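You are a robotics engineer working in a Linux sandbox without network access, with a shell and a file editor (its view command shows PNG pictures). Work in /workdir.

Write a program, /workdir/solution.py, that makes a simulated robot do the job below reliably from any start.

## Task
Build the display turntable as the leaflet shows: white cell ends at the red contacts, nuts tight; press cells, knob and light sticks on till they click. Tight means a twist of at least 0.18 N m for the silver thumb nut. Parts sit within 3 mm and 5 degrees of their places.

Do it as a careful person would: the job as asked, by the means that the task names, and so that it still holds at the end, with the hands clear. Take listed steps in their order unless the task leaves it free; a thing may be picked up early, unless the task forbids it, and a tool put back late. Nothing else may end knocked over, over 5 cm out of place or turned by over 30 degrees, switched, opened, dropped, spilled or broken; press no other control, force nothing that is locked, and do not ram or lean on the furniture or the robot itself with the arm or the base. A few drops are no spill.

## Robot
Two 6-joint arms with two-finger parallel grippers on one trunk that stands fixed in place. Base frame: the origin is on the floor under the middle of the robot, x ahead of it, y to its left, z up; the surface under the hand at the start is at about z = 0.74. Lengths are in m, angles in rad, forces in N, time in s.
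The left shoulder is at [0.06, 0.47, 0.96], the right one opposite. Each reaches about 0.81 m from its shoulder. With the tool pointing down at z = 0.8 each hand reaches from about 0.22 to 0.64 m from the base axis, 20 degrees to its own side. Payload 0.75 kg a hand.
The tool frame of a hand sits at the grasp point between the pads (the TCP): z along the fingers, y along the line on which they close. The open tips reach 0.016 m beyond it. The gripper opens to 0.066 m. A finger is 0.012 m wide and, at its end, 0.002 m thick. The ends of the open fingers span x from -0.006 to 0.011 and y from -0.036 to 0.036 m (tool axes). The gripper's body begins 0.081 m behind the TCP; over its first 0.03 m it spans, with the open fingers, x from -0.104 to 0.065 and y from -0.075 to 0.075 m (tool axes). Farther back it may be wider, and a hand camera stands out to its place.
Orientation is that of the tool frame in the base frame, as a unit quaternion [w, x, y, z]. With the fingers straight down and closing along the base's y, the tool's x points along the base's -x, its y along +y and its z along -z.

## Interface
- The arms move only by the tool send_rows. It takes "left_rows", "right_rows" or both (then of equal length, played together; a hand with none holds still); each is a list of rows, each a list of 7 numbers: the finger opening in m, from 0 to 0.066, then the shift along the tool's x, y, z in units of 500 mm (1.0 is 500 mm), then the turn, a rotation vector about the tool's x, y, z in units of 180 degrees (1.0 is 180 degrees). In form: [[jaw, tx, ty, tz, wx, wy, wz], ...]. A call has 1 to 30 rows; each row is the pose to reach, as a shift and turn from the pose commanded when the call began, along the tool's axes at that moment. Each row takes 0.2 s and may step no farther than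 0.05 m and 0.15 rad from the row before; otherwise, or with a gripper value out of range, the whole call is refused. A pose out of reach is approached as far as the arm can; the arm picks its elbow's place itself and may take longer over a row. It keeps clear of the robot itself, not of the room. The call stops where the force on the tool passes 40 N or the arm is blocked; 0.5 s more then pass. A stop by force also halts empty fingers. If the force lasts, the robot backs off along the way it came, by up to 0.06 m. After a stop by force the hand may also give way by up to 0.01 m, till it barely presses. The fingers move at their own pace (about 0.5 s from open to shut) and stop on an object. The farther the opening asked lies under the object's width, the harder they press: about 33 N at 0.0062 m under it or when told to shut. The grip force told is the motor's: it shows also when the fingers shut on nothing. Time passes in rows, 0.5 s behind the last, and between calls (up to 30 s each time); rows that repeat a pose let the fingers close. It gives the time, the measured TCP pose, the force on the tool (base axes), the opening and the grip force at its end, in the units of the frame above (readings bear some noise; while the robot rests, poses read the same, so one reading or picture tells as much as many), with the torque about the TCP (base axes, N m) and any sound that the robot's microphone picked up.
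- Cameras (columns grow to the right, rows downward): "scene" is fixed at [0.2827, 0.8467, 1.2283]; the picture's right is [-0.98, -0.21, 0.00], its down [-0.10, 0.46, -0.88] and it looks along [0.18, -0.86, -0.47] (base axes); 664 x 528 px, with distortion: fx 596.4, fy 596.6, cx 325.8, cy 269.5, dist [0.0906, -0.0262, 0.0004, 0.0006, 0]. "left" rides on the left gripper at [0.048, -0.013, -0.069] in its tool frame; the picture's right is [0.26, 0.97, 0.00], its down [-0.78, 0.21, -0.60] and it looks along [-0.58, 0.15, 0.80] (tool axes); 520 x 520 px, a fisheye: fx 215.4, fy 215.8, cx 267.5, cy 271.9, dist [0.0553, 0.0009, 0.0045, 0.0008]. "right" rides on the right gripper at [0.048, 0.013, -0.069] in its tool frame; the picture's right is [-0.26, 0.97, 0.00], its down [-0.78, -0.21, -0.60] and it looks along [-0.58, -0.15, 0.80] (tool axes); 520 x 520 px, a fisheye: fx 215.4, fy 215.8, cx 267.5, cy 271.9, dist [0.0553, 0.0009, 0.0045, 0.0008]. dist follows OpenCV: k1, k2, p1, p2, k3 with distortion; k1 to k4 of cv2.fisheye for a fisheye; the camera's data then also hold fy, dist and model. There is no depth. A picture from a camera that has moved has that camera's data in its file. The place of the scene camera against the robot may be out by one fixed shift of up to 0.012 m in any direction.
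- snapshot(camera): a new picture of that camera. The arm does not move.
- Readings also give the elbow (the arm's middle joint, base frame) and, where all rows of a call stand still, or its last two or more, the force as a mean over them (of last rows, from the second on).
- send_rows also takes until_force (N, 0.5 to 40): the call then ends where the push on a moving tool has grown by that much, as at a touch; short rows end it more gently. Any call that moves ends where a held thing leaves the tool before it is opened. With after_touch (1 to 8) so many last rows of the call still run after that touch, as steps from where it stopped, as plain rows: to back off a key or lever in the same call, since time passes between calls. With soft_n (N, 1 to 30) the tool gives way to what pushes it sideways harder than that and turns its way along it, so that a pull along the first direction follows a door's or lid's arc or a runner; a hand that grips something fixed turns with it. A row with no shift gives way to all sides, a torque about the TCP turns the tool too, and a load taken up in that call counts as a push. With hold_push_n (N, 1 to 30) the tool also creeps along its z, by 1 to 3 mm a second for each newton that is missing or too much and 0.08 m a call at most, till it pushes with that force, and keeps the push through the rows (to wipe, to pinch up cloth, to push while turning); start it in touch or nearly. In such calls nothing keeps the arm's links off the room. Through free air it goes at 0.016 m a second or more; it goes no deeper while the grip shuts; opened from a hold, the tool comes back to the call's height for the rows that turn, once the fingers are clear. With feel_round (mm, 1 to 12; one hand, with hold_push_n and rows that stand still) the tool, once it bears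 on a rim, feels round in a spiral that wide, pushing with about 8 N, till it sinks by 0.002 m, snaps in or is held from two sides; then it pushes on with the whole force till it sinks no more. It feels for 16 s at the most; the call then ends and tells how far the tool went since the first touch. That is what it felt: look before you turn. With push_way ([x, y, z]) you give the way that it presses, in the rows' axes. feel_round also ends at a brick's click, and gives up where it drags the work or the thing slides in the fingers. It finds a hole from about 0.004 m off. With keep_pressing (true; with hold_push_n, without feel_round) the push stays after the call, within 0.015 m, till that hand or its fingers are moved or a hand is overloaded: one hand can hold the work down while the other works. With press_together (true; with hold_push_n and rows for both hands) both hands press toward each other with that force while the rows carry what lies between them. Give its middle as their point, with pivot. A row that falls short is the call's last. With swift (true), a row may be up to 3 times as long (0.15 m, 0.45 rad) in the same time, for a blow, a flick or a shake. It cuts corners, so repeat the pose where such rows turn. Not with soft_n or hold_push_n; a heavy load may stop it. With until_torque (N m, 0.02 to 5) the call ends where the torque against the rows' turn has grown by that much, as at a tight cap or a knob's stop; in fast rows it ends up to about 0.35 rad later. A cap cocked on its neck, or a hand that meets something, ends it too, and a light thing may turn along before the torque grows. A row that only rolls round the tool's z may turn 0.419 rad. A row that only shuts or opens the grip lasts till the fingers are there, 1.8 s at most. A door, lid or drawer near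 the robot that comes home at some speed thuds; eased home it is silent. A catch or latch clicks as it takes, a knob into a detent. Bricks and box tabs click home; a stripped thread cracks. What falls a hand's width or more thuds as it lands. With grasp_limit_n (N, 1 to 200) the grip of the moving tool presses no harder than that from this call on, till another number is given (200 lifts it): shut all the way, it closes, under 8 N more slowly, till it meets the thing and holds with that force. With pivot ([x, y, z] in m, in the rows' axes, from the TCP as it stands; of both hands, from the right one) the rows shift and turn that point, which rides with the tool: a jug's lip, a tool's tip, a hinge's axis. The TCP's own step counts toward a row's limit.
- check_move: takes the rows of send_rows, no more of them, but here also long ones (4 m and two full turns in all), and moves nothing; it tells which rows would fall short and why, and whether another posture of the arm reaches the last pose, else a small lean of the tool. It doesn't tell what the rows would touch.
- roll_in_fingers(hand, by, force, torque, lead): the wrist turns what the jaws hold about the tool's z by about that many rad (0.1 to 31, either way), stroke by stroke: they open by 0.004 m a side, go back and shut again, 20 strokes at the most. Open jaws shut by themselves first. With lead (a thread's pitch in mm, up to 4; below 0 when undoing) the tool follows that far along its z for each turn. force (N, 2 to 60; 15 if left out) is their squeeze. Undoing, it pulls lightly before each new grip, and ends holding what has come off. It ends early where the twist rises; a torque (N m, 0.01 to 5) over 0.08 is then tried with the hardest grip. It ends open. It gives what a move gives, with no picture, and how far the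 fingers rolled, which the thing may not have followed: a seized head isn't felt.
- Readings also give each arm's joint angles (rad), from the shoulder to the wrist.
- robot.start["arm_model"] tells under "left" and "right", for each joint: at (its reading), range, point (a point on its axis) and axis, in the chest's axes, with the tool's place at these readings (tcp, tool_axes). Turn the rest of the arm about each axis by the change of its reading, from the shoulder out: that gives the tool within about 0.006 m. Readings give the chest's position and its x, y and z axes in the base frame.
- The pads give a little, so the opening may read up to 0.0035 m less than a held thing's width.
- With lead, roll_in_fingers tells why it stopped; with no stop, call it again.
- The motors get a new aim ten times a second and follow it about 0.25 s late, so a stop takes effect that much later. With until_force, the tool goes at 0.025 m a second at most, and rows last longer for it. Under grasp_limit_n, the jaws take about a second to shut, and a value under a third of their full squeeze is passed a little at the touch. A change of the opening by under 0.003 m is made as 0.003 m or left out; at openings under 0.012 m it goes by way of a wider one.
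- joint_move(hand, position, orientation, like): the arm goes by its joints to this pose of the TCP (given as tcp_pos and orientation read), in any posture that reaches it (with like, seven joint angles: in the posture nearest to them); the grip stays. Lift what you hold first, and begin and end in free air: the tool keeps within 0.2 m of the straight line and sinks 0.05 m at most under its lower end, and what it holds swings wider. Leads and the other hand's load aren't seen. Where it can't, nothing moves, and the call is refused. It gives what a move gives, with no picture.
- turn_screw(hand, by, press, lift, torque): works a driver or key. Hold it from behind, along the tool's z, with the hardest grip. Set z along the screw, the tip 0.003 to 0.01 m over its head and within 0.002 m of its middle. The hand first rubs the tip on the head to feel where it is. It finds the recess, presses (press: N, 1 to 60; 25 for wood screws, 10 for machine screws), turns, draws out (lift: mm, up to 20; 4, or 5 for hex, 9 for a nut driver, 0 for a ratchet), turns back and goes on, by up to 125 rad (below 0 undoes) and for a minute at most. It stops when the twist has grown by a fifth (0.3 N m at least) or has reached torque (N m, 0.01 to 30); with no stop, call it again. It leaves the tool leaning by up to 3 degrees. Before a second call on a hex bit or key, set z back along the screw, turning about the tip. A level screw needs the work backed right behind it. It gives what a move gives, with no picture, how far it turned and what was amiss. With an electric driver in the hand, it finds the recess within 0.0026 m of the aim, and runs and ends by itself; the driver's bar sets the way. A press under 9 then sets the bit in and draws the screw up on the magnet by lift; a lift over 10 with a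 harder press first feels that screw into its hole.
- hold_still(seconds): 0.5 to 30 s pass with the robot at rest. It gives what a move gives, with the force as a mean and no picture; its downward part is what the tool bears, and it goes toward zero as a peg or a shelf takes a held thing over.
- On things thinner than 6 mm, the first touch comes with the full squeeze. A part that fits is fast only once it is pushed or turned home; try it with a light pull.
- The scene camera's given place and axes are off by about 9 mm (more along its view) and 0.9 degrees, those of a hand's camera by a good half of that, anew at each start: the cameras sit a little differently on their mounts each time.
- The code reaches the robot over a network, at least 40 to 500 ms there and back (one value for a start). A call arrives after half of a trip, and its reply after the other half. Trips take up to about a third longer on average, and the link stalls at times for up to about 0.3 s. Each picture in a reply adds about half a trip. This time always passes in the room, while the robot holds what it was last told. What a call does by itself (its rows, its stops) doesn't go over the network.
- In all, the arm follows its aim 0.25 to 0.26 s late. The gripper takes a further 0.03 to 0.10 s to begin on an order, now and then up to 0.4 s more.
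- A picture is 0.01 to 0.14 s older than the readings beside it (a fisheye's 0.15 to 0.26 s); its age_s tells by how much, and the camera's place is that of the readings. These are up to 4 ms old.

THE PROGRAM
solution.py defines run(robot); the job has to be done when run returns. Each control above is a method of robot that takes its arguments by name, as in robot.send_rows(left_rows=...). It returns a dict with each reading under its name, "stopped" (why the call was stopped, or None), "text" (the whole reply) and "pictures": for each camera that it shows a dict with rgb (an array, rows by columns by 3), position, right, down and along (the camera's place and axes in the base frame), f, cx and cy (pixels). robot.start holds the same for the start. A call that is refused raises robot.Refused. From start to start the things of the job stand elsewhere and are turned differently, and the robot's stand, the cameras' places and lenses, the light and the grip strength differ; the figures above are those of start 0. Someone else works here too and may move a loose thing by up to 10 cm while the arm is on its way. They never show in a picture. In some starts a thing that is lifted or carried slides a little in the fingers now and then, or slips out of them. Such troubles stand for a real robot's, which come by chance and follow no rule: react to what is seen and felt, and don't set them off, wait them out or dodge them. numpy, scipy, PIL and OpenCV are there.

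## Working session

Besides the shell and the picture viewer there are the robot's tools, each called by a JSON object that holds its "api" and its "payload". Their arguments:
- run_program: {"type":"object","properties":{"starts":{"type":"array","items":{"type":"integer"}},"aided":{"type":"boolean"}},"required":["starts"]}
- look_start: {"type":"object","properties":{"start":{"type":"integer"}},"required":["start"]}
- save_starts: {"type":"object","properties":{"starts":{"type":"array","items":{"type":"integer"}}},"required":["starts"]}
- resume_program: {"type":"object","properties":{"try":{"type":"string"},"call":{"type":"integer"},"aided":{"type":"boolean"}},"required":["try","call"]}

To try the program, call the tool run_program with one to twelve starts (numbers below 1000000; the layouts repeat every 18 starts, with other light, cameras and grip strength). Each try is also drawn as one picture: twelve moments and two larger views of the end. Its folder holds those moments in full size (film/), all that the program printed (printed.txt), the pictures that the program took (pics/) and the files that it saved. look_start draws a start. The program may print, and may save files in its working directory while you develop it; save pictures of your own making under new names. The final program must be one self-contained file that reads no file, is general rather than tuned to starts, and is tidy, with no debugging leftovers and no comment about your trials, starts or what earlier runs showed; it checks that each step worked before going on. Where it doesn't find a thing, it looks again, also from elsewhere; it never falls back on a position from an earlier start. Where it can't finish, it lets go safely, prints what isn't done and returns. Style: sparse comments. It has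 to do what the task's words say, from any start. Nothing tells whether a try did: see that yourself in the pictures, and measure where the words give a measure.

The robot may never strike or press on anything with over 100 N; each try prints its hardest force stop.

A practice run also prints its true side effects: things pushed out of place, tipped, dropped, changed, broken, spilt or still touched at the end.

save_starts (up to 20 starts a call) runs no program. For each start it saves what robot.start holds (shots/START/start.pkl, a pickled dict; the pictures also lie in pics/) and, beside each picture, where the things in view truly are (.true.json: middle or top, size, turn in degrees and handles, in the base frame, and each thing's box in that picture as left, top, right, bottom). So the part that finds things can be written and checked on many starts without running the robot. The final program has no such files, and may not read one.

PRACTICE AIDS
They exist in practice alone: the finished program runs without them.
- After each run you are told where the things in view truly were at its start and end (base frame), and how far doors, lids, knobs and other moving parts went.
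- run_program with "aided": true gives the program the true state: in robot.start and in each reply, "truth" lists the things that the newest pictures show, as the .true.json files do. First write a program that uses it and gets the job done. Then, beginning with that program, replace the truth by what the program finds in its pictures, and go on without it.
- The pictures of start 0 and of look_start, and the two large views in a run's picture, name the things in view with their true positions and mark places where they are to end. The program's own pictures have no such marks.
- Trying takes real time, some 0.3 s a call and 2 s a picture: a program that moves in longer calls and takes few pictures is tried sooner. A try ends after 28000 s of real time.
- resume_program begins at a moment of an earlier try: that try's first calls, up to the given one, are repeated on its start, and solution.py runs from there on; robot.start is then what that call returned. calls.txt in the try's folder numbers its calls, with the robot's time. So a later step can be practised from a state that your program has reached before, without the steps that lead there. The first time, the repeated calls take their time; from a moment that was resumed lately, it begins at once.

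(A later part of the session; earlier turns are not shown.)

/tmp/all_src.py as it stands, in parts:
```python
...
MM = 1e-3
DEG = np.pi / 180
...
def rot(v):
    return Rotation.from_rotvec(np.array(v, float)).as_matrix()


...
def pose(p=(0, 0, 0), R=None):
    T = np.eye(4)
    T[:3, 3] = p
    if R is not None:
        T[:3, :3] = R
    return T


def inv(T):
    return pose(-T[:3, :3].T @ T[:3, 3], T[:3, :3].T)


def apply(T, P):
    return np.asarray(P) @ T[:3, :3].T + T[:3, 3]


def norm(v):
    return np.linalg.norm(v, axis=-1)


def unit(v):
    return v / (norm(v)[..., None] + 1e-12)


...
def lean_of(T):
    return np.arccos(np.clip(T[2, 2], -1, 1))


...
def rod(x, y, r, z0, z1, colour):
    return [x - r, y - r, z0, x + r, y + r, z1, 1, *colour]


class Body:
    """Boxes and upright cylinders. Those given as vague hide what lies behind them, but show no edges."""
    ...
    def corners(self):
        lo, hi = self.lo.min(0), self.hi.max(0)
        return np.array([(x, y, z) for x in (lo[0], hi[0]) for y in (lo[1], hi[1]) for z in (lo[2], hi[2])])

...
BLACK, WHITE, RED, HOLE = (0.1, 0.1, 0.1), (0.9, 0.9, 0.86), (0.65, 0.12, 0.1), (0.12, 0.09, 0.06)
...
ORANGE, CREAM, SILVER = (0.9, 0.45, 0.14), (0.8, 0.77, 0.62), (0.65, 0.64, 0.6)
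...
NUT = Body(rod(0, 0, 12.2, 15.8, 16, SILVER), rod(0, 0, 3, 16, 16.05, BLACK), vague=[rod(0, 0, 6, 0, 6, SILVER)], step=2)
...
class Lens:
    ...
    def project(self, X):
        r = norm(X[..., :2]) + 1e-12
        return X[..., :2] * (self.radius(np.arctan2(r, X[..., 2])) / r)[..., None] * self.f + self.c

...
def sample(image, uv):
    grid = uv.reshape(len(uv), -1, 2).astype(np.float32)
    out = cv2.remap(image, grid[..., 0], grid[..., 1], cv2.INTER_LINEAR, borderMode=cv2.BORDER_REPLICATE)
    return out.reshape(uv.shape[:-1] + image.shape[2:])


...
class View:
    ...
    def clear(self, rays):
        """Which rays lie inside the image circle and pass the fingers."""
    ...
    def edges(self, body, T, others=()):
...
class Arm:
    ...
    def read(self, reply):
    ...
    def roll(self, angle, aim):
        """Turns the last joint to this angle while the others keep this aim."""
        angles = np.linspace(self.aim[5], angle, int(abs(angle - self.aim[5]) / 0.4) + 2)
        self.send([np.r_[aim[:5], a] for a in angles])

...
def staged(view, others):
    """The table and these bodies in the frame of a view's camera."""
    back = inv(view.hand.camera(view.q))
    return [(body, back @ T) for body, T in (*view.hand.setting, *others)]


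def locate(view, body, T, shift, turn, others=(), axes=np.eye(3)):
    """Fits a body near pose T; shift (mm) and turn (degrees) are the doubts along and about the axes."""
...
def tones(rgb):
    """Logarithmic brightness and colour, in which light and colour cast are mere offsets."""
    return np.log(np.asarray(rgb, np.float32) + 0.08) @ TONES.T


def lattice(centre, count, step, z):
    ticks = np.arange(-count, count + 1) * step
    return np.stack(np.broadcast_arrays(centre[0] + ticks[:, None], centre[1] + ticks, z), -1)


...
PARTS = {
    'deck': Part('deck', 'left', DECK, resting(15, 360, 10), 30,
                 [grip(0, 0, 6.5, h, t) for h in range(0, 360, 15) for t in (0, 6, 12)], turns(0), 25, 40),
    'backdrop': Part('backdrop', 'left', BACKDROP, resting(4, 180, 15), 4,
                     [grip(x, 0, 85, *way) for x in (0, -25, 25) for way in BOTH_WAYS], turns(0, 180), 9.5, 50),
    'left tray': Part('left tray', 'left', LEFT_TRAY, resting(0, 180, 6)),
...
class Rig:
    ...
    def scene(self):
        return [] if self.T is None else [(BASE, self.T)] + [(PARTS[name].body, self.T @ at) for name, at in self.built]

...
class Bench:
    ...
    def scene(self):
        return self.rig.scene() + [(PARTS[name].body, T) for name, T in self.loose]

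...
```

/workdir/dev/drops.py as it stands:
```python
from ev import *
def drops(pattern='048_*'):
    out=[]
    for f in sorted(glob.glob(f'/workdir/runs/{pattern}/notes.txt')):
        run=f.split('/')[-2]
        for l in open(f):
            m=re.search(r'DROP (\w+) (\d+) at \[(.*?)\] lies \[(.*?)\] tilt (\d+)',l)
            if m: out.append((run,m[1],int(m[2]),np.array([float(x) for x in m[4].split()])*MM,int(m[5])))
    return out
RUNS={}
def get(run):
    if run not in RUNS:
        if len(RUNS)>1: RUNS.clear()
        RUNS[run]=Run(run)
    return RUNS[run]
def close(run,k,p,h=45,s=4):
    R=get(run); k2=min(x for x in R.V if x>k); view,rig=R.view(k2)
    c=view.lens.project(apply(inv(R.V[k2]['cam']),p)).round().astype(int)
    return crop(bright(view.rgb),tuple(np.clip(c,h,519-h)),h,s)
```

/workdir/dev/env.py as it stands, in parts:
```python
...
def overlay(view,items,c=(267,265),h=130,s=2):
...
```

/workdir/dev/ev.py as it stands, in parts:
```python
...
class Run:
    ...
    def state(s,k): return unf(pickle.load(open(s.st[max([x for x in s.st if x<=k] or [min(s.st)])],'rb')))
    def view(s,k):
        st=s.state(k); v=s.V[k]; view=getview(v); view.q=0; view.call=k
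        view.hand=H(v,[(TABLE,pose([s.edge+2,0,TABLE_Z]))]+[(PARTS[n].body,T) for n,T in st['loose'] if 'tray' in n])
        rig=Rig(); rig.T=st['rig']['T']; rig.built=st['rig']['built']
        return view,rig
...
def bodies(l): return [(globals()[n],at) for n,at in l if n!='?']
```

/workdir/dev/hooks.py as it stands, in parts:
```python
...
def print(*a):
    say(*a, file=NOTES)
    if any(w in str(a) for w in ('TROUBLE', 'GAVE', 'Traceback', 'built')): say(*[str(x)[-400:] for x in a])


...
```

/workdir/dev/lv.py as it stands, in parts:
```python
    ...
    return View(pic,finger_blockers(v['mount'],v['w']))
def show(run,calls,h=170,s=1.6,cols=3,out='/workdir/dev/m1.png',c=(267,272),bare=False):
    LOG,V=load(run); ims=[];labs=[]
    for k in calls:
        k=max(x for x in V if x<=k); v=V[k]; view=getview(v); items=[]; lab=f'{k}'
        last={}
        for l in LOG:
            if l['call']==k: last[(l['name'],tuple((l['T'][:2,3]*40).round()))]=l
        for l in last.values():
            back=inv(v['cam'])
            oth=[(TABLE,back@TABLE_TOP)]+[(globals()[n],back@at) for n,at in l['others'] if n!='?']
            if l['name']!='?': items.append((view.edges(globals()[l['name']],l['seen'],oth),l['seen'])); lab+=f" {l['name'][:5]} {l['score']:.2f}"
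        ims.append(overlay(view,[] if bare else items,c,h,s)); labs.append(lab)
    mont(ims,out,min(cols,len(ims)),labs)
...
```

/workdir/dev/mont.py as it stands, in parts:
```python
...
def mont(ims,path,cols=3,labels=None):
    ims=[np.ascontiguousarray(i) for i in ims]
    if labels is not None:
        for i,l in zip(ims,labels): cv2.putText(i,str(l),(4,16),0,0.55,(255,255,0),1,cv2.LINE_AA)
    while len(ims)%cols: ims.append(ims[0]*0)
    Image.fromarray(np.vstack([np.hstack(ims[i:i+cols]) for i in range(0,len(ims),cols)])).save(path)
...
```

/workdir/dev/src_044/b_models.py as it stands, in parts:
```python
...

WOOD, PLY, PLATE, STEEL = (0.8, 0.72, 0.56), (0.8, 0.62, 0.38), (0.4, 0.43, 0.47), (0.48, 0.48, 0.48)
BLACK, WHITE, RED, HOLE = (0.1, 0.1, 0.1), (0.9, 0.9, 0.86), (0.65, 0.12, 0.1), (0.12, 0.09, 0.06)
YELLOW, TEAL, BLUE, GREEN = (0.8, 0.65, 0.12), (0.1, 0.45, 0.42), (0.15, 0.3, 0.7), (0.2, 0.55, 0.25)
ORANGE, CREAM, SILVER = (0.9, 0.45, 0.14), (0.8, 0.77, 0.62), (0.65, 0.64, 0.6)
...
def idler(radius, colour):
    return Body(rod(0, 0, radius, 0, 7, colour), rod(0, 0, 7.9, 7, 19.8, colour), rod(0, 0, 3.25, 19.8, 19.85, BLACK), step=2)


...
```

```bash
cd /workdir; cp -r src dev/src_048; cat > src/g_trace.py <<'E'


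# ---------------------------------------------------------------- finding a part in any pose

SOLIDS = {NUT: Body(rod(0, 0, 12.3, 6, 16, SILVER), rod(0, 0, 6, 0, 6, SILVER), rod(0, 0, 3, -0.05, 16.05, BLACK), shade=0.7, step=2)}


def misfit(seen, colours):
    """How unlikely it is that these colours look like the tones seen. Brightness and saturation vary most."""
    model = tones(colours)
    miss, hue, strength = seen - model, unit(model[..., 1:]), norm(model[..., 1:])
    along = (miss[..., 1:] * hue).sum(-1)
    across = np.sqrt(np.abs((miss[..., 1:] ** 2).sum(-1) - along ** 2))
    return np.log1p((miss[..., 0] / 0.3) ** 2 + (along / (0.08 + 0.2 * strength)) ** 2 + (across / (0.07 + 0.08 * strength)) ** 2)


class Trace:
    """What a view shows within reach of centre, against what the known scene would have it show."""

    def __init__(self, view, scene, centre, reach, step):
        camera = view.hand.camera(view.q)
        scene, self.eye = staged(view, [(SOLIDS.get(body, body), T) for body, T in scene]), camera[:3, 3]
        blur = max(0.4 * step * view.lens.f[0] / norm(centre - self.eye), 0.6)
        picture = tones(cv2.GaussianBlur(view.rgb, (0, 0), blur) * (0.75 / np.percentile(view.rgb, 92)))

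        def compare(count, step):
            rays = unit(lattice(centre, count, step, centre[2]) - self.eye)
            depth, colour = view.colours(rays.reshape(-1, 3) @ camera[:3, :3], scene)
            seen = sample(picture, view.lens.project(rays @ camera[:3, :3]))
            return rays, depth.reshape(rays.shape[:2]) * view.clear(rays @ camera[:3, :3]), seen, colour.reshape(rays.shape)

        _, depth, seen, colour = compare(20, 0.009)
        cast = np.median((seen - tones(colour))[(depth > 0) & (depth < 9)], 0)
        self.rays, self.depth, seen, colour = compare(int(reach / step), step)
        self.seen, self.step, slack = seen - cast, step, max(int(1.5 * MM / step), 1)
        self.doubt = np.min([misfit(self.seen, np.roll(colour, (i, j), (0, 1))) for i in (-slack, 0, slack) for j in (-slack, 0, slack)], 0)
        self.doubt *= self.depth < 9

    def gain(self, colours, where=...):
        return np.clip(self.doubt[where] - misfit(self.seen[where], colours), -1.5, 2)

    def stains(self, body, radius):
        """Rays to the patches of this radius that have the body's colours without a known cause, best first."""
        gain = np.max([self.gain(colour * shade) for colour in np.unique(body.colour, axis=0) for shade in (1, body.shade)], 0)
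        level = cv2.GaussianBlur(np.maximum(gain, 0) * (self.depth > 0), (0, 0), 0.6 * radius / self.step)
        peaks = (level > 0.3) & (level >= cv2.dilate(level, np.ones((2 * int(radius / self.step) + 1,) * 2)))
        return sorted(zip(level[peaks], self.rays[peaks]), key=lambda stain: -stain[0])

    def merit(self, body, T):
        """The gain summed over what would be seen of the body at T, and the number of those spots."""
        depth, colours = body.cast(apply(inv(T), self.eye), self.rays.reshape(-1, 3) @ T[:3, :3])
        shown = (depth < np.minimum(self.depth.ravel() + 2 * MM, 9)).reshape(self.depth.shape)
        return self.gain(colours[shown.ravel()], shown).sum(), shown.sum()


def fit_any_pose(traces, body, point, rests):
    """The poses near point in which the body explains the traces best, each with the mean gain of its spots."""
    rng, middle = np.random.default_rng(0), body.corners().mean(0)
    size = norm(body.corners() - middle).max()

    def placed(x, R):
        R = rot(x[3:] / size) @ R
        return pose(point + x[:3] - R @ middle, R)

    def merit(T):
        return sum(trace.merit(body, T)[0] for trace in traces)

    turns = [T[:3, :3] for T in rests] + list(Rotation.random(150, 0).as_matrix())
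    turns.sort(key=lambda R: -merit(placed(np.zeros(6), R)))
    starts = []
    for R in turns:
        if len(starts) < 5 and all(R[:, 2] @ other[:, 2] < 0.75 for other in starts):
            starts.append(R)
    found = []
    for R in starts:
        mean, spread = np.zeros(6), np.eye(6) * 0.25 * size
        for k in range(9):
            x = mean + rng.standard_normal((50, 6)) @ spread.T
            best = x[np.argsort([-merit(placed(v, R)) for v in x])[:8]]
            spread = np.linalg.cholesky(0.6 * (best - mean).T @ (best - mean) / 8 + 0.2 * spread @ spread.T)
            mean = best[:5].mean(0)
        T = placed(mean, R)
        gain, count = np.sum([trace.merit(body, T) for trace in traces], 0)
        found.append((gain, gain / (count + 1), T))
    return sorted(found, key=lambda item: -item[0])
E
cd dev; cat > t7.py <<'E'
"""stains on the drop data"""
from drops import *
import time
def scene_of(R,k,kind,rig):
    st=R.state(k+8)
    return rig.scene()+[(PARTS[n].body,T) for n,T in st['loose'] if 'tray' not in n]
def uniq():
    seen=set()
    for run,kind,k,p,tilt in drops():
        key=(run,kind,tuple((p/MM/3).round()))
        if key in seen or kind=='backdrop': continue
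        seen.add(key); yield run,kind,k,p,tilt
RAD=lambda b: np.sort(np.ptp(b.corners(),axis=0))[1]/2
if __name__=='__main__':
  out={}
  for run,kind,k,p,tilt in uniq():
    R=get(run); view,rig=R.view(k); scene=scene_of(R,k,kind,rig); body=SOLIDS.get(PARTS[kind].body,PARTS[kind].body)
    cam=R.V[k]['cam']; ax=cam[:3,:3]@unit(inv(R.V[k]['mount'])[:3,:3]@np.array([-0.12,0,1])); centre=cam[:3,3]+ax*(0.755-cam[2,3])/ax[2]
    t=time.time(); tr=Trace(view,scene,centre,0.19,2*MM); S=tr.stains(body,RAD(body)); t=time.time()-t
    d=[norm(np.cross(p-tr.eye,r)) for s,r in S]
    hit=[i for i,x in enumerate(d) if x<max(RAD(body),0.012)+0.004]
    out.setdefault(kind,[]).append((f'{run[-2:]}:{k} '+(f'#{hit[0]} {S[hit[0]][0]:.2f} d{d[hit[0]]/MM:.0f}' if hit else f'MISS({norm((p-centre)[:2])/MM:.0f})'))+f' ({max([s for i,(s,r) in enumerate(S) if i not in hit],default=0):.1f})')
  for k,v in out.items(): print(k,' | '.join(v))
  print(t)
E
python3 t7.py
```

```text
motor 20:74 #0 1.52 d5 (1.2) | 21:82 #0 1.57 d10 (0.5) | 22:83 MISS(38) (1.1) | 25:80 #0 1.71 d9 (0.7) | 29:77 #0 1.60 d12 (1.2) | 32:74 #0 1.58 d13 (0.6)
cell 20:93 #0 1.60 d12 (1.2) | 20:112 #1 1.52 d4 (1.6) | 21:101 #0 1.59 d10 (0.4) | 21:119 #0 1.75 d9 (1.6) | 22:102 #0 1.77 d5 (0.0) | 22:121 #1 1.69 d6 (1.7) | 25:98 #0 1.72 d9 (0.0) | 25:118 #0 1.66 d11 (1.3) | 29:95 #0 1.74 d3 (1.0) | 32:94 #0 1.72 d5 (1.0) | 32:113 #1 1.67 d8 (1.7)
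orange 20:133 #0 1.52 d12 (0.9) | 21:138 #0 1.55 d10 (0.6) | 22:139 #0 1.56 d10 (0.4) | 25:138 #0 1.65 d10 (0.0) | 29:115 #0 1.53 d7 (0.0) | 32:133 #0 1.56 d8 (0.5)
blue 20:151 #0 1.53 d5 (1.5) | 21:157 MISS(6) (1.8) | 22:159 #1 1.38 d4 (1.6) | 25:156 #1 1.48 d5 (1.6) | 29:135 #2 1.22 d5 (1.8) | 32:151 #2 1.48 d2 (1.8)
green 20:170 #0 1.33 d2 (1.0) | 21:176 #0 1.52 d1 (1.2) | 22:178 #0 1.39 d3 (1.2) | 25:174 #0 1.51 d3 (1.1) | 29:153 #0 1.35 d3 (1.1) | 32:170 #0 1.51 d2 (1.2)
nut 20:189 #1 0.89 d6 (1.5) | 20:208 #6 0.48 d2 (1.5) | 21:196 #0 1.02 d1 (0.7) | 21:215 #0 1.41 d4 (1.2) | 22:197 #0 1.46 d7 (1.1) | 22:218 #0 1.35 d7 (1.1) | 25:194 MISS(45) (1.4) | 25:212 #1 1.06 d2 (1.4) | 29:173 #2 0.94 d4 (1.1) | 29:210 #0 1.50 d7 (1.5) | 32:190 #0 1.46 d6 (0.6) | 32:249 #1 1.16 d5 (1.3)
wheel 20:264 #1 1.81 d5 (2.0) | 20:282 #3 1.66 d5 (2.0) | 20:301 #1 1.79 d4 (1.9) | 20:322 #3 1.76 d3 (2.0) | 21:268 #0 1.86 d1 (1.5) | 21:289 #0 1.75 d1 (1.7) | 21:308 #0 1.78 d1 (1.8) | 21:326 #108 1.89 d2 (2.0) | 22:274 #0 1.82 d4 (0.8) | 22:295 #0 1.83 d7 (1.1) | 22:313 #2 1.74 d5 (1.9) | 22:331 #1 1.82 d5 (1.8) | 25:268 #0 1.80 d4 (0.6) | 25:286 #1 1.77 d2 (1.8) | 25:305 #85 1.85 d2 (2.0) | 25:324 #2 1.80 d1 (2.0) | 29:248 #0 1.86 d4 (1.8) | 29:266 #1 1.59 d7 (1.9) | 29:284 #0 1.77 d5 (1.6) | 29:302 #2 1.76 d5 (1.9) | 32:267 #2 1.81 d3 (2.0) | 32:285 #0 1.79 d4 (0.5) | 32:304 MISS(221) (1.8) | 32:322 #1 1.78 d3 (1.8)
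platter 20:411 #0 0.65 d33 (0.0) | 21:416 #0 0.84 d10 (0.0) | 22:407 #0 0.75 d11 (0.0) | 25:410 #0 0.72 d11 (0.0) | 29:396 #0 0.74 d5 (0.0) | 32:413 #0 0.87 d13 (0.0)
deck 20:431 #0 1.73 d7 (0.0) | 21:438 #0 1.49 d15 (0.0) | 22:429 #0 1.66 d29 (0.0) | 25:432 #0 1.45 d22 (0.0) | 29:418 #0 1.63 d14 (0.0) | 32:512 #0 1.40 d31 (0.0)
0.26033926010131836
```

```bash
cd /workdir/dev; cat > a_tmp.py <<'E'
from t7 import *
want=sys.argv[1:]; ims=[];labs=[]; i2=[]
for run,kind,k,p,tilt in uniq():
    if f'{run[-2:]}:{k}' not in want: continue
    R=get(run); view,rig=R.view(k); scene=scene_of(R,k,kind,rig); body=SOLIDS.get(PARTS[kind].body,PARTS[kind].body)
    cam=R.V[k]['cam']; ax=cam[:3,:3]@unit(inv(R.V[k]['mount'])[:3,:3]@np.array([-0.12,0,1])); centre=cam[:3,3]+ax*(0.755-cam[2,3])/ax[2]
    tr=Trace(view,scene,centre,0.19,2*MM)
    uv=view.lens.project(tr.rays@cam[:3,:3]); im=sample(bright(view.rgb),uv)
    gain=np.max([tr.gain(c*s) for c in np.unique(body.colour,axis=0) for s in (1,body.shade)],0)*(tr.depth>0)
    g=np.repeat((np.clip(gain,0,2)*127).astype('u1')[...,None],3,2)
    q=tr.eye+(p-tr.eye)*(0.755-tr.eye[2])/(p[2]-tr.eye[2]); c=((q-centre)[:2]/(2*MM)+95)[::-1]
    im,g=[cv2.resize(x,None,fx=1.3,fy=1.3) for x in (im,g)]
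    cv2.circle(g,tuple((c*1.3).astype(int)),12,(255,0,0),1)
    ims.append(np.vstack([im,g])); labs.append(f'{kind} {run[-2:]}:{k}')
mont(ims,'/workdir/dev/m1.png',6,labs)
E
python3 a_tmp.py 22:83 21:157 21:326 20:208 25:194 32:151 20:189 20:74 25:305 29:173 22:159 21:176
```

```text
(no output)
```

View /workdir/dev/m1.png

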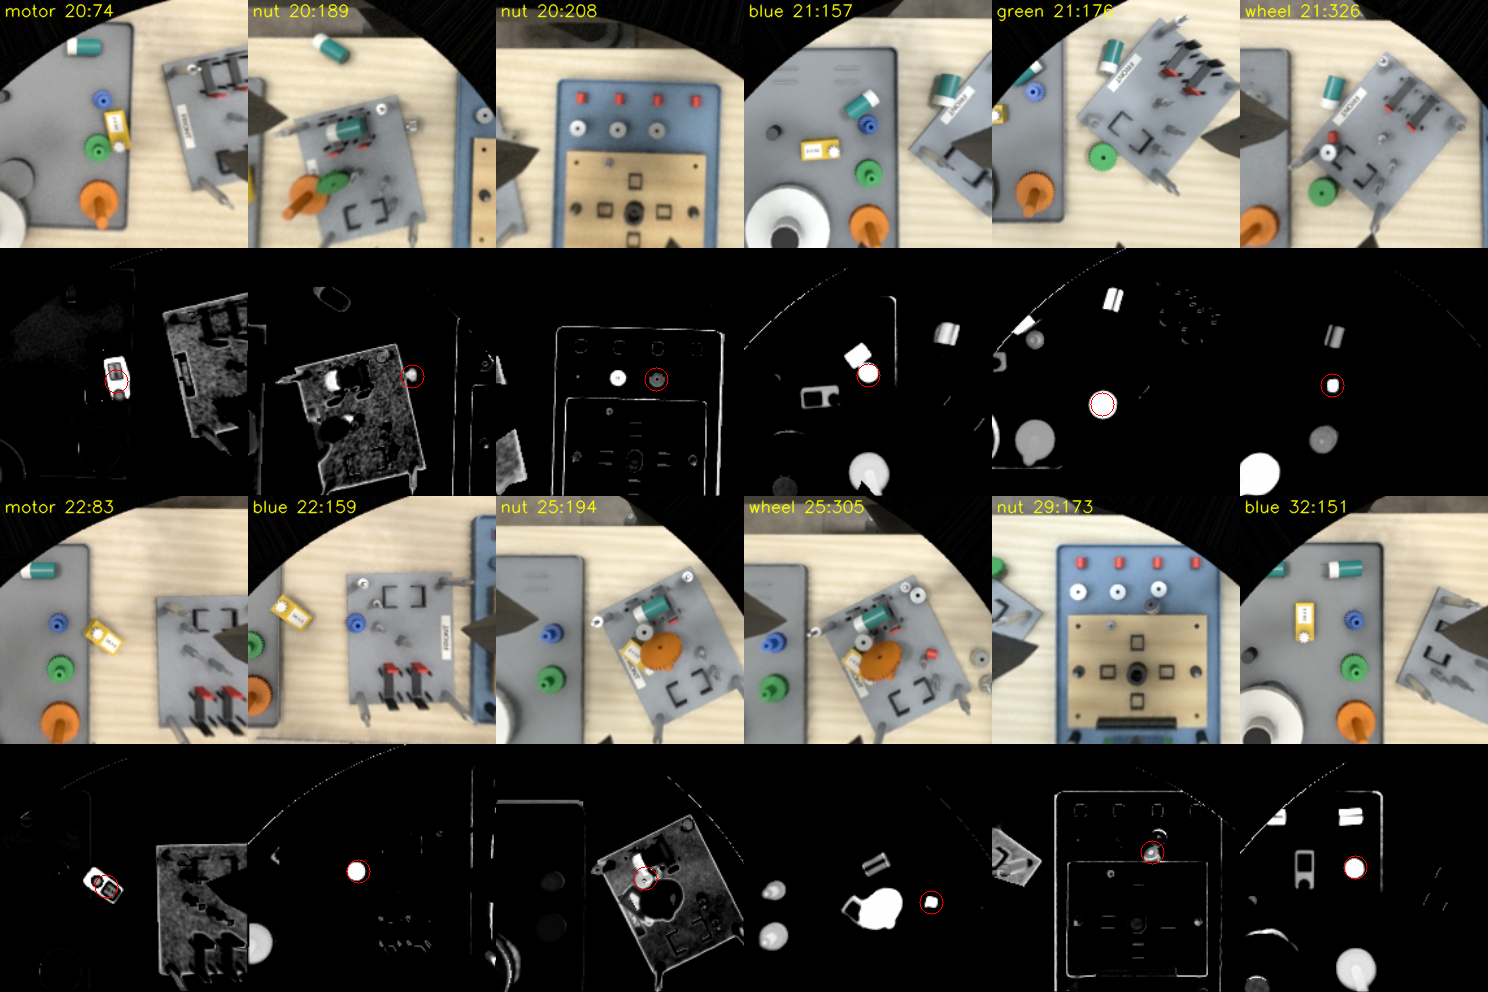

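```bash
cd /workdir/dev; cat > t8.py <<'E'
"""re-run logged locate fits; prints mean score/count/pose change by body"""
from ev import *
import collections
res=collections.defaultdict(list)
for run in sys.argv[1:]:
    R=Run(run); n=collections.Counter(); cache={}
    for l in R.LOG:
        if 'prior' not in l or l['name']=='?' or l['score']<0.5 or l['call']<min(R.st): continue
        n[l['name']]+=1
        if n[l['name']]>8: continue
        if l['call'] not in cache: cache={l['call']:R.view(l['call'])[0]}
        f=locate(cache[l['call']],globals()[l['name']],l['prior'],l['shift'],l['turn'],bodies(l['others']))
        res[l['name']].append((l['score'],f.score,l['count'],f.count,norm((f.T-l['T'])[:3,3])/MM))
for k,v in res.items(): v=np.array(v); print(f'{k:12s}',len(v),v.mean(0),'max d',v[:,4].max().round(2),'min ds',(v[:,1]-v[:,0]).min().round(2))
E
cd ..; python3 - <<'E'
import re
p='src/b_models.py'; s=open(p).read()
s=s.replace("(0.8, 0.62, 0.38), (0.4, 0.43, 0.47), (0.48, 0.48, 0.48)","(0.76, 0.61, 0.39), (0.48, 0.49, 0.51), (0.48, 0.48, 0.48)")
s=s.replace("(0.65, 0.12, 0.1)","(0.68, 0.21, 0.17)")
s=s.replace("(0.8, 0.65, 0.12), (0.1, 0.45, 0.42), (0.15, 0.3, 0.7), (0.2, 0.55, 0.25)","(0.81, 0.66, 0.22), (0.16, 0.42, 0.39), (0.23, 0.33, 0.58), (0.21, 0.48, 0.23)")
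open(p,'w').write(s)
E
cd dev; python3 t8.py 044_start0 044_start2 044_start7 044_start10
```

```text
MOTOR        8 [  0.78   0.79 162.62 156.62   0.1 ] max d 0.42 min ds -0.06
BASE         32 [  0.74   0.75 705.66 704.75   0.05] max d 0.13 min ds -0.0
CELL         8 [  0.85   0.87 100.   100.12   0.09] max d 0.14 min ds -0.0
ORANGE_GEAR  8 [ 0.72  0.73 70.   70.25  0.09] max d 0.43 min ds 0.0
BLUE_GEAR    8 [ 0.68  0.72 85.62 86.88  0.11] max d 0.25 min ds -0.03
GREEN_GEAR   8 [ 0.72  0.74 84.75 87.38  0.18] max d 0.53 min ds -0.02
DECK         8 [  0.85   0.85 589.   584.88   0.01] max d 0.03 min ds 0.0
NUT          32 [ 0.79  0.79 44.72 44.75  0.19] max d 1.49 min ds -0.11
WHEEL        32 [ 0.87  0.9  40.31 39.31  0.26] max d 1.66 min ds -0.1
KNOB         4 [ 0.64  0.64 39.   39.    0.  ] max d 0.0 min ds 0.0
PLATTER      8 [  0.9   0.9 100.  100.    0. ] max d 0.01 min ds -0.01
STICK        8 [  0.86   0.86 103.88 103.88   0.  ] max d 0.0 min ds 0.0
BACKDROP     32 [  0.82   0.82 109.03 108.72   1.5 ] max d 6.27 min ds -0.25
```

```bash
cd /workdir; python3 - <<'E'
p='src/g_trace.py'; s=open(p).read()
s=s.replace("        self.doubt *= self.depth < 9\n","        self.doubt = np.minimum(self.doubt, 3) * (self.depth < 9)\n")
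open(p,'w').write(s)
p='src/b_models.py'; s=open(p).read()
s=s.replace("rod(0, 0, 3.25, 19.8, 19.85, BLACK), step=2)","rod(0, 0, 3.25, -0.05, 19.85, BLACK), step=2)")
open(p,'w').write(s)
E
cd dev; python3 t7.py | cut -c1-700; cat > t9.py <<'E'
"""pose fits on the drop data"""
from t7 import *
kinds=sys.argv[1].split(','); ims=[];labs=[]
for run,kind,k,p,tilt in uniq():
    if kind not in kinds and f'{run[-2:]}:{k}' not in kinds: continue
    if len(sys.argv)>2 and (tilt<8 or kind=='wheel' and tilt==90): continue
    R=get(run); part=PARTS[kind]; body=SOLIDS.get(part.body,part.body); t=time.time()
    k2=min(x for x in R.V if x>k); (v1,rig),(v2,_)=R.view(k),R.view(k2); scene=scene_of(R,k,kind,rig)
    size=norm(body.corners()-body.corners().mean(0)).max()
    point=p+np.random.default_rng(k).normal(0,0.12*size,3)
    traces=[Trace(v,scene,point,1.5*size,size/16) for v in (v1,v2)]
    F=fit_any_pose(traces,body,point,part.rests); t=time.time()-t
    g,m,T=F[0]; c=apply(T,body.corners().mean(0))
    e=locate(v2,body,T,1.5,3,scene)
    print(kind,f'{run[-2:]}:{k}',f'true {tilt} got {lean_of(T)/DEG:.0f}',(c-p)/MM,f'mean {m:.2f} edge {e.score:.2f} {lean_of(e.T)/DEG:.0f}','others',[f'{x[0]/g:.2f}@{lean_of(x[2])/DEG:.0f}' for x in F[1:3]],f'{t:.0f}s')
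    back=inv(R.V[k2]['cam']); cc=v2.lens.project(apply(back,p)).round().astype(int); h=int(np.clip(size/MM*2.2,30,120))
    ims.append(cv2.resize(overlay(v2,[(v2.edges(body,back@T),back@T)],tuple(cc),h,120/h),(240,240))); labs.append(f'{kind} {run[-2:]}:{k}')
mont(ims,'/workdir/dev/m1.png',6,labs)
E
python3 t9.py nut,wheel,green,blue,orange,motor,cell,deck,platter x
```

```text
motor 20:74 #0 1.39 d5 (1.2) | 21:82 #0 1.55 d10 (0.5) | 22:83 MISS(38) (1.2) | 25:80 #0 1.59 d9 (0.4) | 29:77 #0 1.57 d13 (1.1) | 32:74 #0 1.53 d13 (0.6)
cell 20:93 #0 1.55 d10 (0.3) | 20:112 #1 1.46 d4 (1.5) | 21:101 #0 1.52 d10 (0.4) | 21:119 #0 1.68 d9 (1.5) | 22:102 #0 1.75 d5 (0.0) | 22:121 #1 1.58 d6 (1.6) | 25:98 #0 1.62 d9 (0.0) | 25:118 #0 1.63 d8 (0.9) | 29:95 #0 1.70 d5 (0.7) | 32:94 #0 1.61 d5 (0.8) | 32:113 #1 1.58 d8 (1.7)
orange 20:133 #0 1.44 d12 (0.3) | 21:138 #0 1.43 d10 (0.0) | 22:139 #0 1.45 d10 (0.0) | 25:138 #0 1.50 d10 (0.0) | 29:115 #0 1.43 d7 (0.0) | 32:133 #0 1.43 d8 (0.0)
blue 20:151 #0 1.46 d7 (0.4) | 21:157 #0 1.46 d6 (0.0) | 22:159 #0 1.41 d4 (0.6) | 25:156 #0 1.43 d3 (0.0) | 29:135 #0 1.31 d5 (0.0) | 32:151 #0 1.42 d2 (0.5)
green 20:170 #0 1.29 d5 (0.0) | 21:176 #0 1.49 d1 (0.7) | 22:178 #0 1.37 d3 (0.0) | 25:174 #0 1.48 d3 (0.0) | 29:153 #0 1.34 d3 (0.4) | 32:170 #0 1.47 d2 (0.3)
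nut 20:189 #1 0.82 d4 (1.2) | 20:208 #4 0.49 d2 (1.4) | 21:196 #0 1.03 d1 (0.6) | 21:215 #0 1.38 d4 (1.2) | 22:197 #0 1.46 d7 (0.6) | 22:218 #0 1.35 d7 (1.0) | 25:194 MISS(45) (1.2) | 25:212 #2 0.66 d2 (1.0) | 29:173 #0 0.91 d4 (0.9) | 29:210 #0 1.49 d7 (1.5) | 32:190 #0 1.45 d6 (0.5) | 32:249 #2 0.70 d5 (1.1)
wheel 20:264 #0 1.73 d6 (0.8) | 20:282 #1 1.67 d5 (1.7) | 20:301 #1 1.72 d4 (1.7) | 20:322 #2 1.66 d3 (1.8) | 21:268 #0 1.80 d1 (0.6) | 21:289 #0 1.69 d1 (1.6) | 21:308 #0 1.70 d1 (1.7) | 21:326 #0 1.75 d2 (0.8) | 22:274 #0 1.69 d4 (0.0) | 22:295 #0 1.78 d7 (0.0) | 22:313 #1 1.78 d5 (1.8) | 22:331 #1 1.77 d5 (1.8) | 25:268 #0 1.67 d3 (0.0) | 25:286 #1 1.64 d3 (1.7) | 25:305 #0 1.80 d2 (0.5) | 25:324 #1 1.76 d1 (1.8) | 29:248 #0 1.80 d4 (0.6) | 29:266 #1 1.56 d7 (1.8) | 29:284 #0 1.73 d5 (1.6) | 29:302 #0 1.75 d5 (1.7) | 32:267 #0 1.76 d3 (0.5) | 32:285 #0 1.69 d4 (0.0) | 32:304 MISS(221) (1.8) | 32:322 #1 1.71 d3 (1.8)
platter 20:411 #0 0.56 d29 (0.0) | 21:416 #0 0.85 d10 (0.0) | 22:407 #0 0.75 d11 (0.0) | 25:410 #0 0.73 d11 (0.0) | 29:396 #0 0.75 d6 (0.0) | 32:413 #0 0.87 d15 (0.0)
deck 20:431 #0 1.73 d7 (0.0) | 21:438 #0 1.62 d2 (0.0) | 22:429 #0 1.66 d24 (0.0) | 25:432 #0 1.57 d8 (0.0) | 29:418 #0 1.64 d12 (0.0) | 32:512 #0 1.40 d31 (0.0)
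0.24936127662658691
motor 20:74 true 19 got 26 [-6.16 -1.16  0.68] mean 1.29 edge 0.68 19 others ['0.64@150', '0.55@150'] 4s
cell 20:93 true 169 got 91 [-6.42  0.53 -1.45] mean 1.53 edge 0.83 89 others ['1.00@89', '1.00@90'] 4s
cell 20:112 true 53 got 91 [-5.79  0.68 -5.24] mean 1.18 edge 0.93 90 others ['0.97@104', '0.94@110'] 4s
green 20:170 true 137 got 142 [-5.12  1.72 -4.28] mean 1.83 edge 0.64 136 others ['0.95@33', '0.95@32'] 4s
nut 20:189 true 90 got 99 [-2.24 -4.14 -6.29] mean 1.07 edge 0.30 98 others ['0.97@93', '0.97@93'] 4s
platter 20:411 true 29 got 31 [-5.12  0.58 -0.8 ] mean 0.57 edge 0.94 28 others ['0.99@31', '0.83@43'] 5s
cell 21:101 true 101 got 92 [-5.01  0.48 -4.17] mean 1.39 edge 0.89 91 others ['0.99@85', '0.98@100'] 5s
cell 21:119 true 163 got 88 [-3.72  0.59 -1.  ] mean 1.24 edge 0.97 91 others ['0.99@84', '0.99@81'] 4s
green 21:176 true 180 got 173 [-3.65 -1.83  0.63] mean 1.76 edge 0.62 174 others ['0.98@150', '0.97@144'] 5s
nut 21:196 true 90 got 95 [ 0.71 -0.67  0.45] mean 1.28 edge 0.68 95 others ['1.00@95', '0.89@81'] 4s
deck 21:438 true 18 got 155 [ 4.97 -4.67  5.03] mean 1.10 edge 0.51 154 others ['0.98@155', '0.71@22'] 12s
motor 22:83 true 15 got 15 [-0.83 -3.36 -0.95] mean 0.90 edge 0.79 15 others ['0.97@21', '0.50@166'] 4s
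nut 22:218 true 20 got 35 [ 3.03 -3.85 -2.51] mean 1.39 edge 0.50 31 others ['0.99@34', '0.90@99'] 4s
wheel 22:295 true 180 got 177 [ 1.86 -5.23  1.44] mean 1.73 edge 1.00 176 others ['1.00@92', '0.99@96'] 3s
deck 22:429 true 15 got 12 [ 3.02 -5.89 -3.43] mean 1.09 edge 0.90 15 others ['0.98@165', '0.95@172'] 11s
cell 25:98 true 11 got 94 [-1.7   1.18 -3.29] mean 1.38 edge 0.95 91 others ['1.00@96', '1.00@97'] 4s
orange 25:138 true 119 got 117 [-4.11 -4.62  8.17] mean 1.63 edge 0.59 118 others ['1.00@119', '0.99@120'] 4s
platter 25:410 true 17 got 16 [-1.53 -1.48  0.07] mean 0.95 edge 0.99 16 others ['1.00@17', '0.97@13'] 5s
deck 25:432 true 18 got 18 [-2.71 -0.18  0.5 ] mean 0.94 edge 0.91 18 others ['0.99@162', '0.99@166'] 11s
cell 29:95 true 132 got 92 [ 3.18 -0.21 -2.35] mean 1.48 edge 0.97 91 others ['0.99@88', '0.99@88'] 4s
blue 29:135 true 117 got 123 [ 3.64 -0.96 -0.22] mean 1.56 edge 0.57 118 others ['1.00@123', '0.97@84'] 4s
green 29:153 true 137 got 137 [ 5.12 -0.69  0.25] mean 1.82 edge 0.66 134 others ['0.96@40', '0.91@53'] 4s
nut 29:173 true 47 got 82 [ 1.   -1.07  6.48] mean 0.82 edge 0.23 82 others ['0.99@73', '0.95@90'] 4s
wheel 29:248 true 91 got 104 [2.76 1.83 8.82] mean 1.70 edge 0.54 97 others ['0.99@107', '0.99@71'] 3s
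wheel 29:266 true 147 got 28 [6.03 1.22 3.66] mean 1.48 edge 0.46 27 others ['1.00@18', '0.99@157'] 3s
platter 29:396 true 20 got 19 [ 2.12 -3.02 -0.66] mean 0.86 edge 0.95 19 others ['0.99@18', '0.74@161'] 4s
deck 29:418 true 15 got 156 [ 13.4   -1.3  -24.85] mean 0.94 edge 0.11 158 others ['0.98@157', '0.96@5'] 11s
cell 32:94 true 64 got 95 [ 1.63 -0.11 -3.13] mean 1.48 edge 0.98 91 others ['1.00@92', '1.00@99'] 5s
platter 32:413 true 8 got 9 [ 1.63 -1.69  0.5 ] mean 1.12 edge 1.00 8 others ['0.99@7', '0.95@10'] 4s
```

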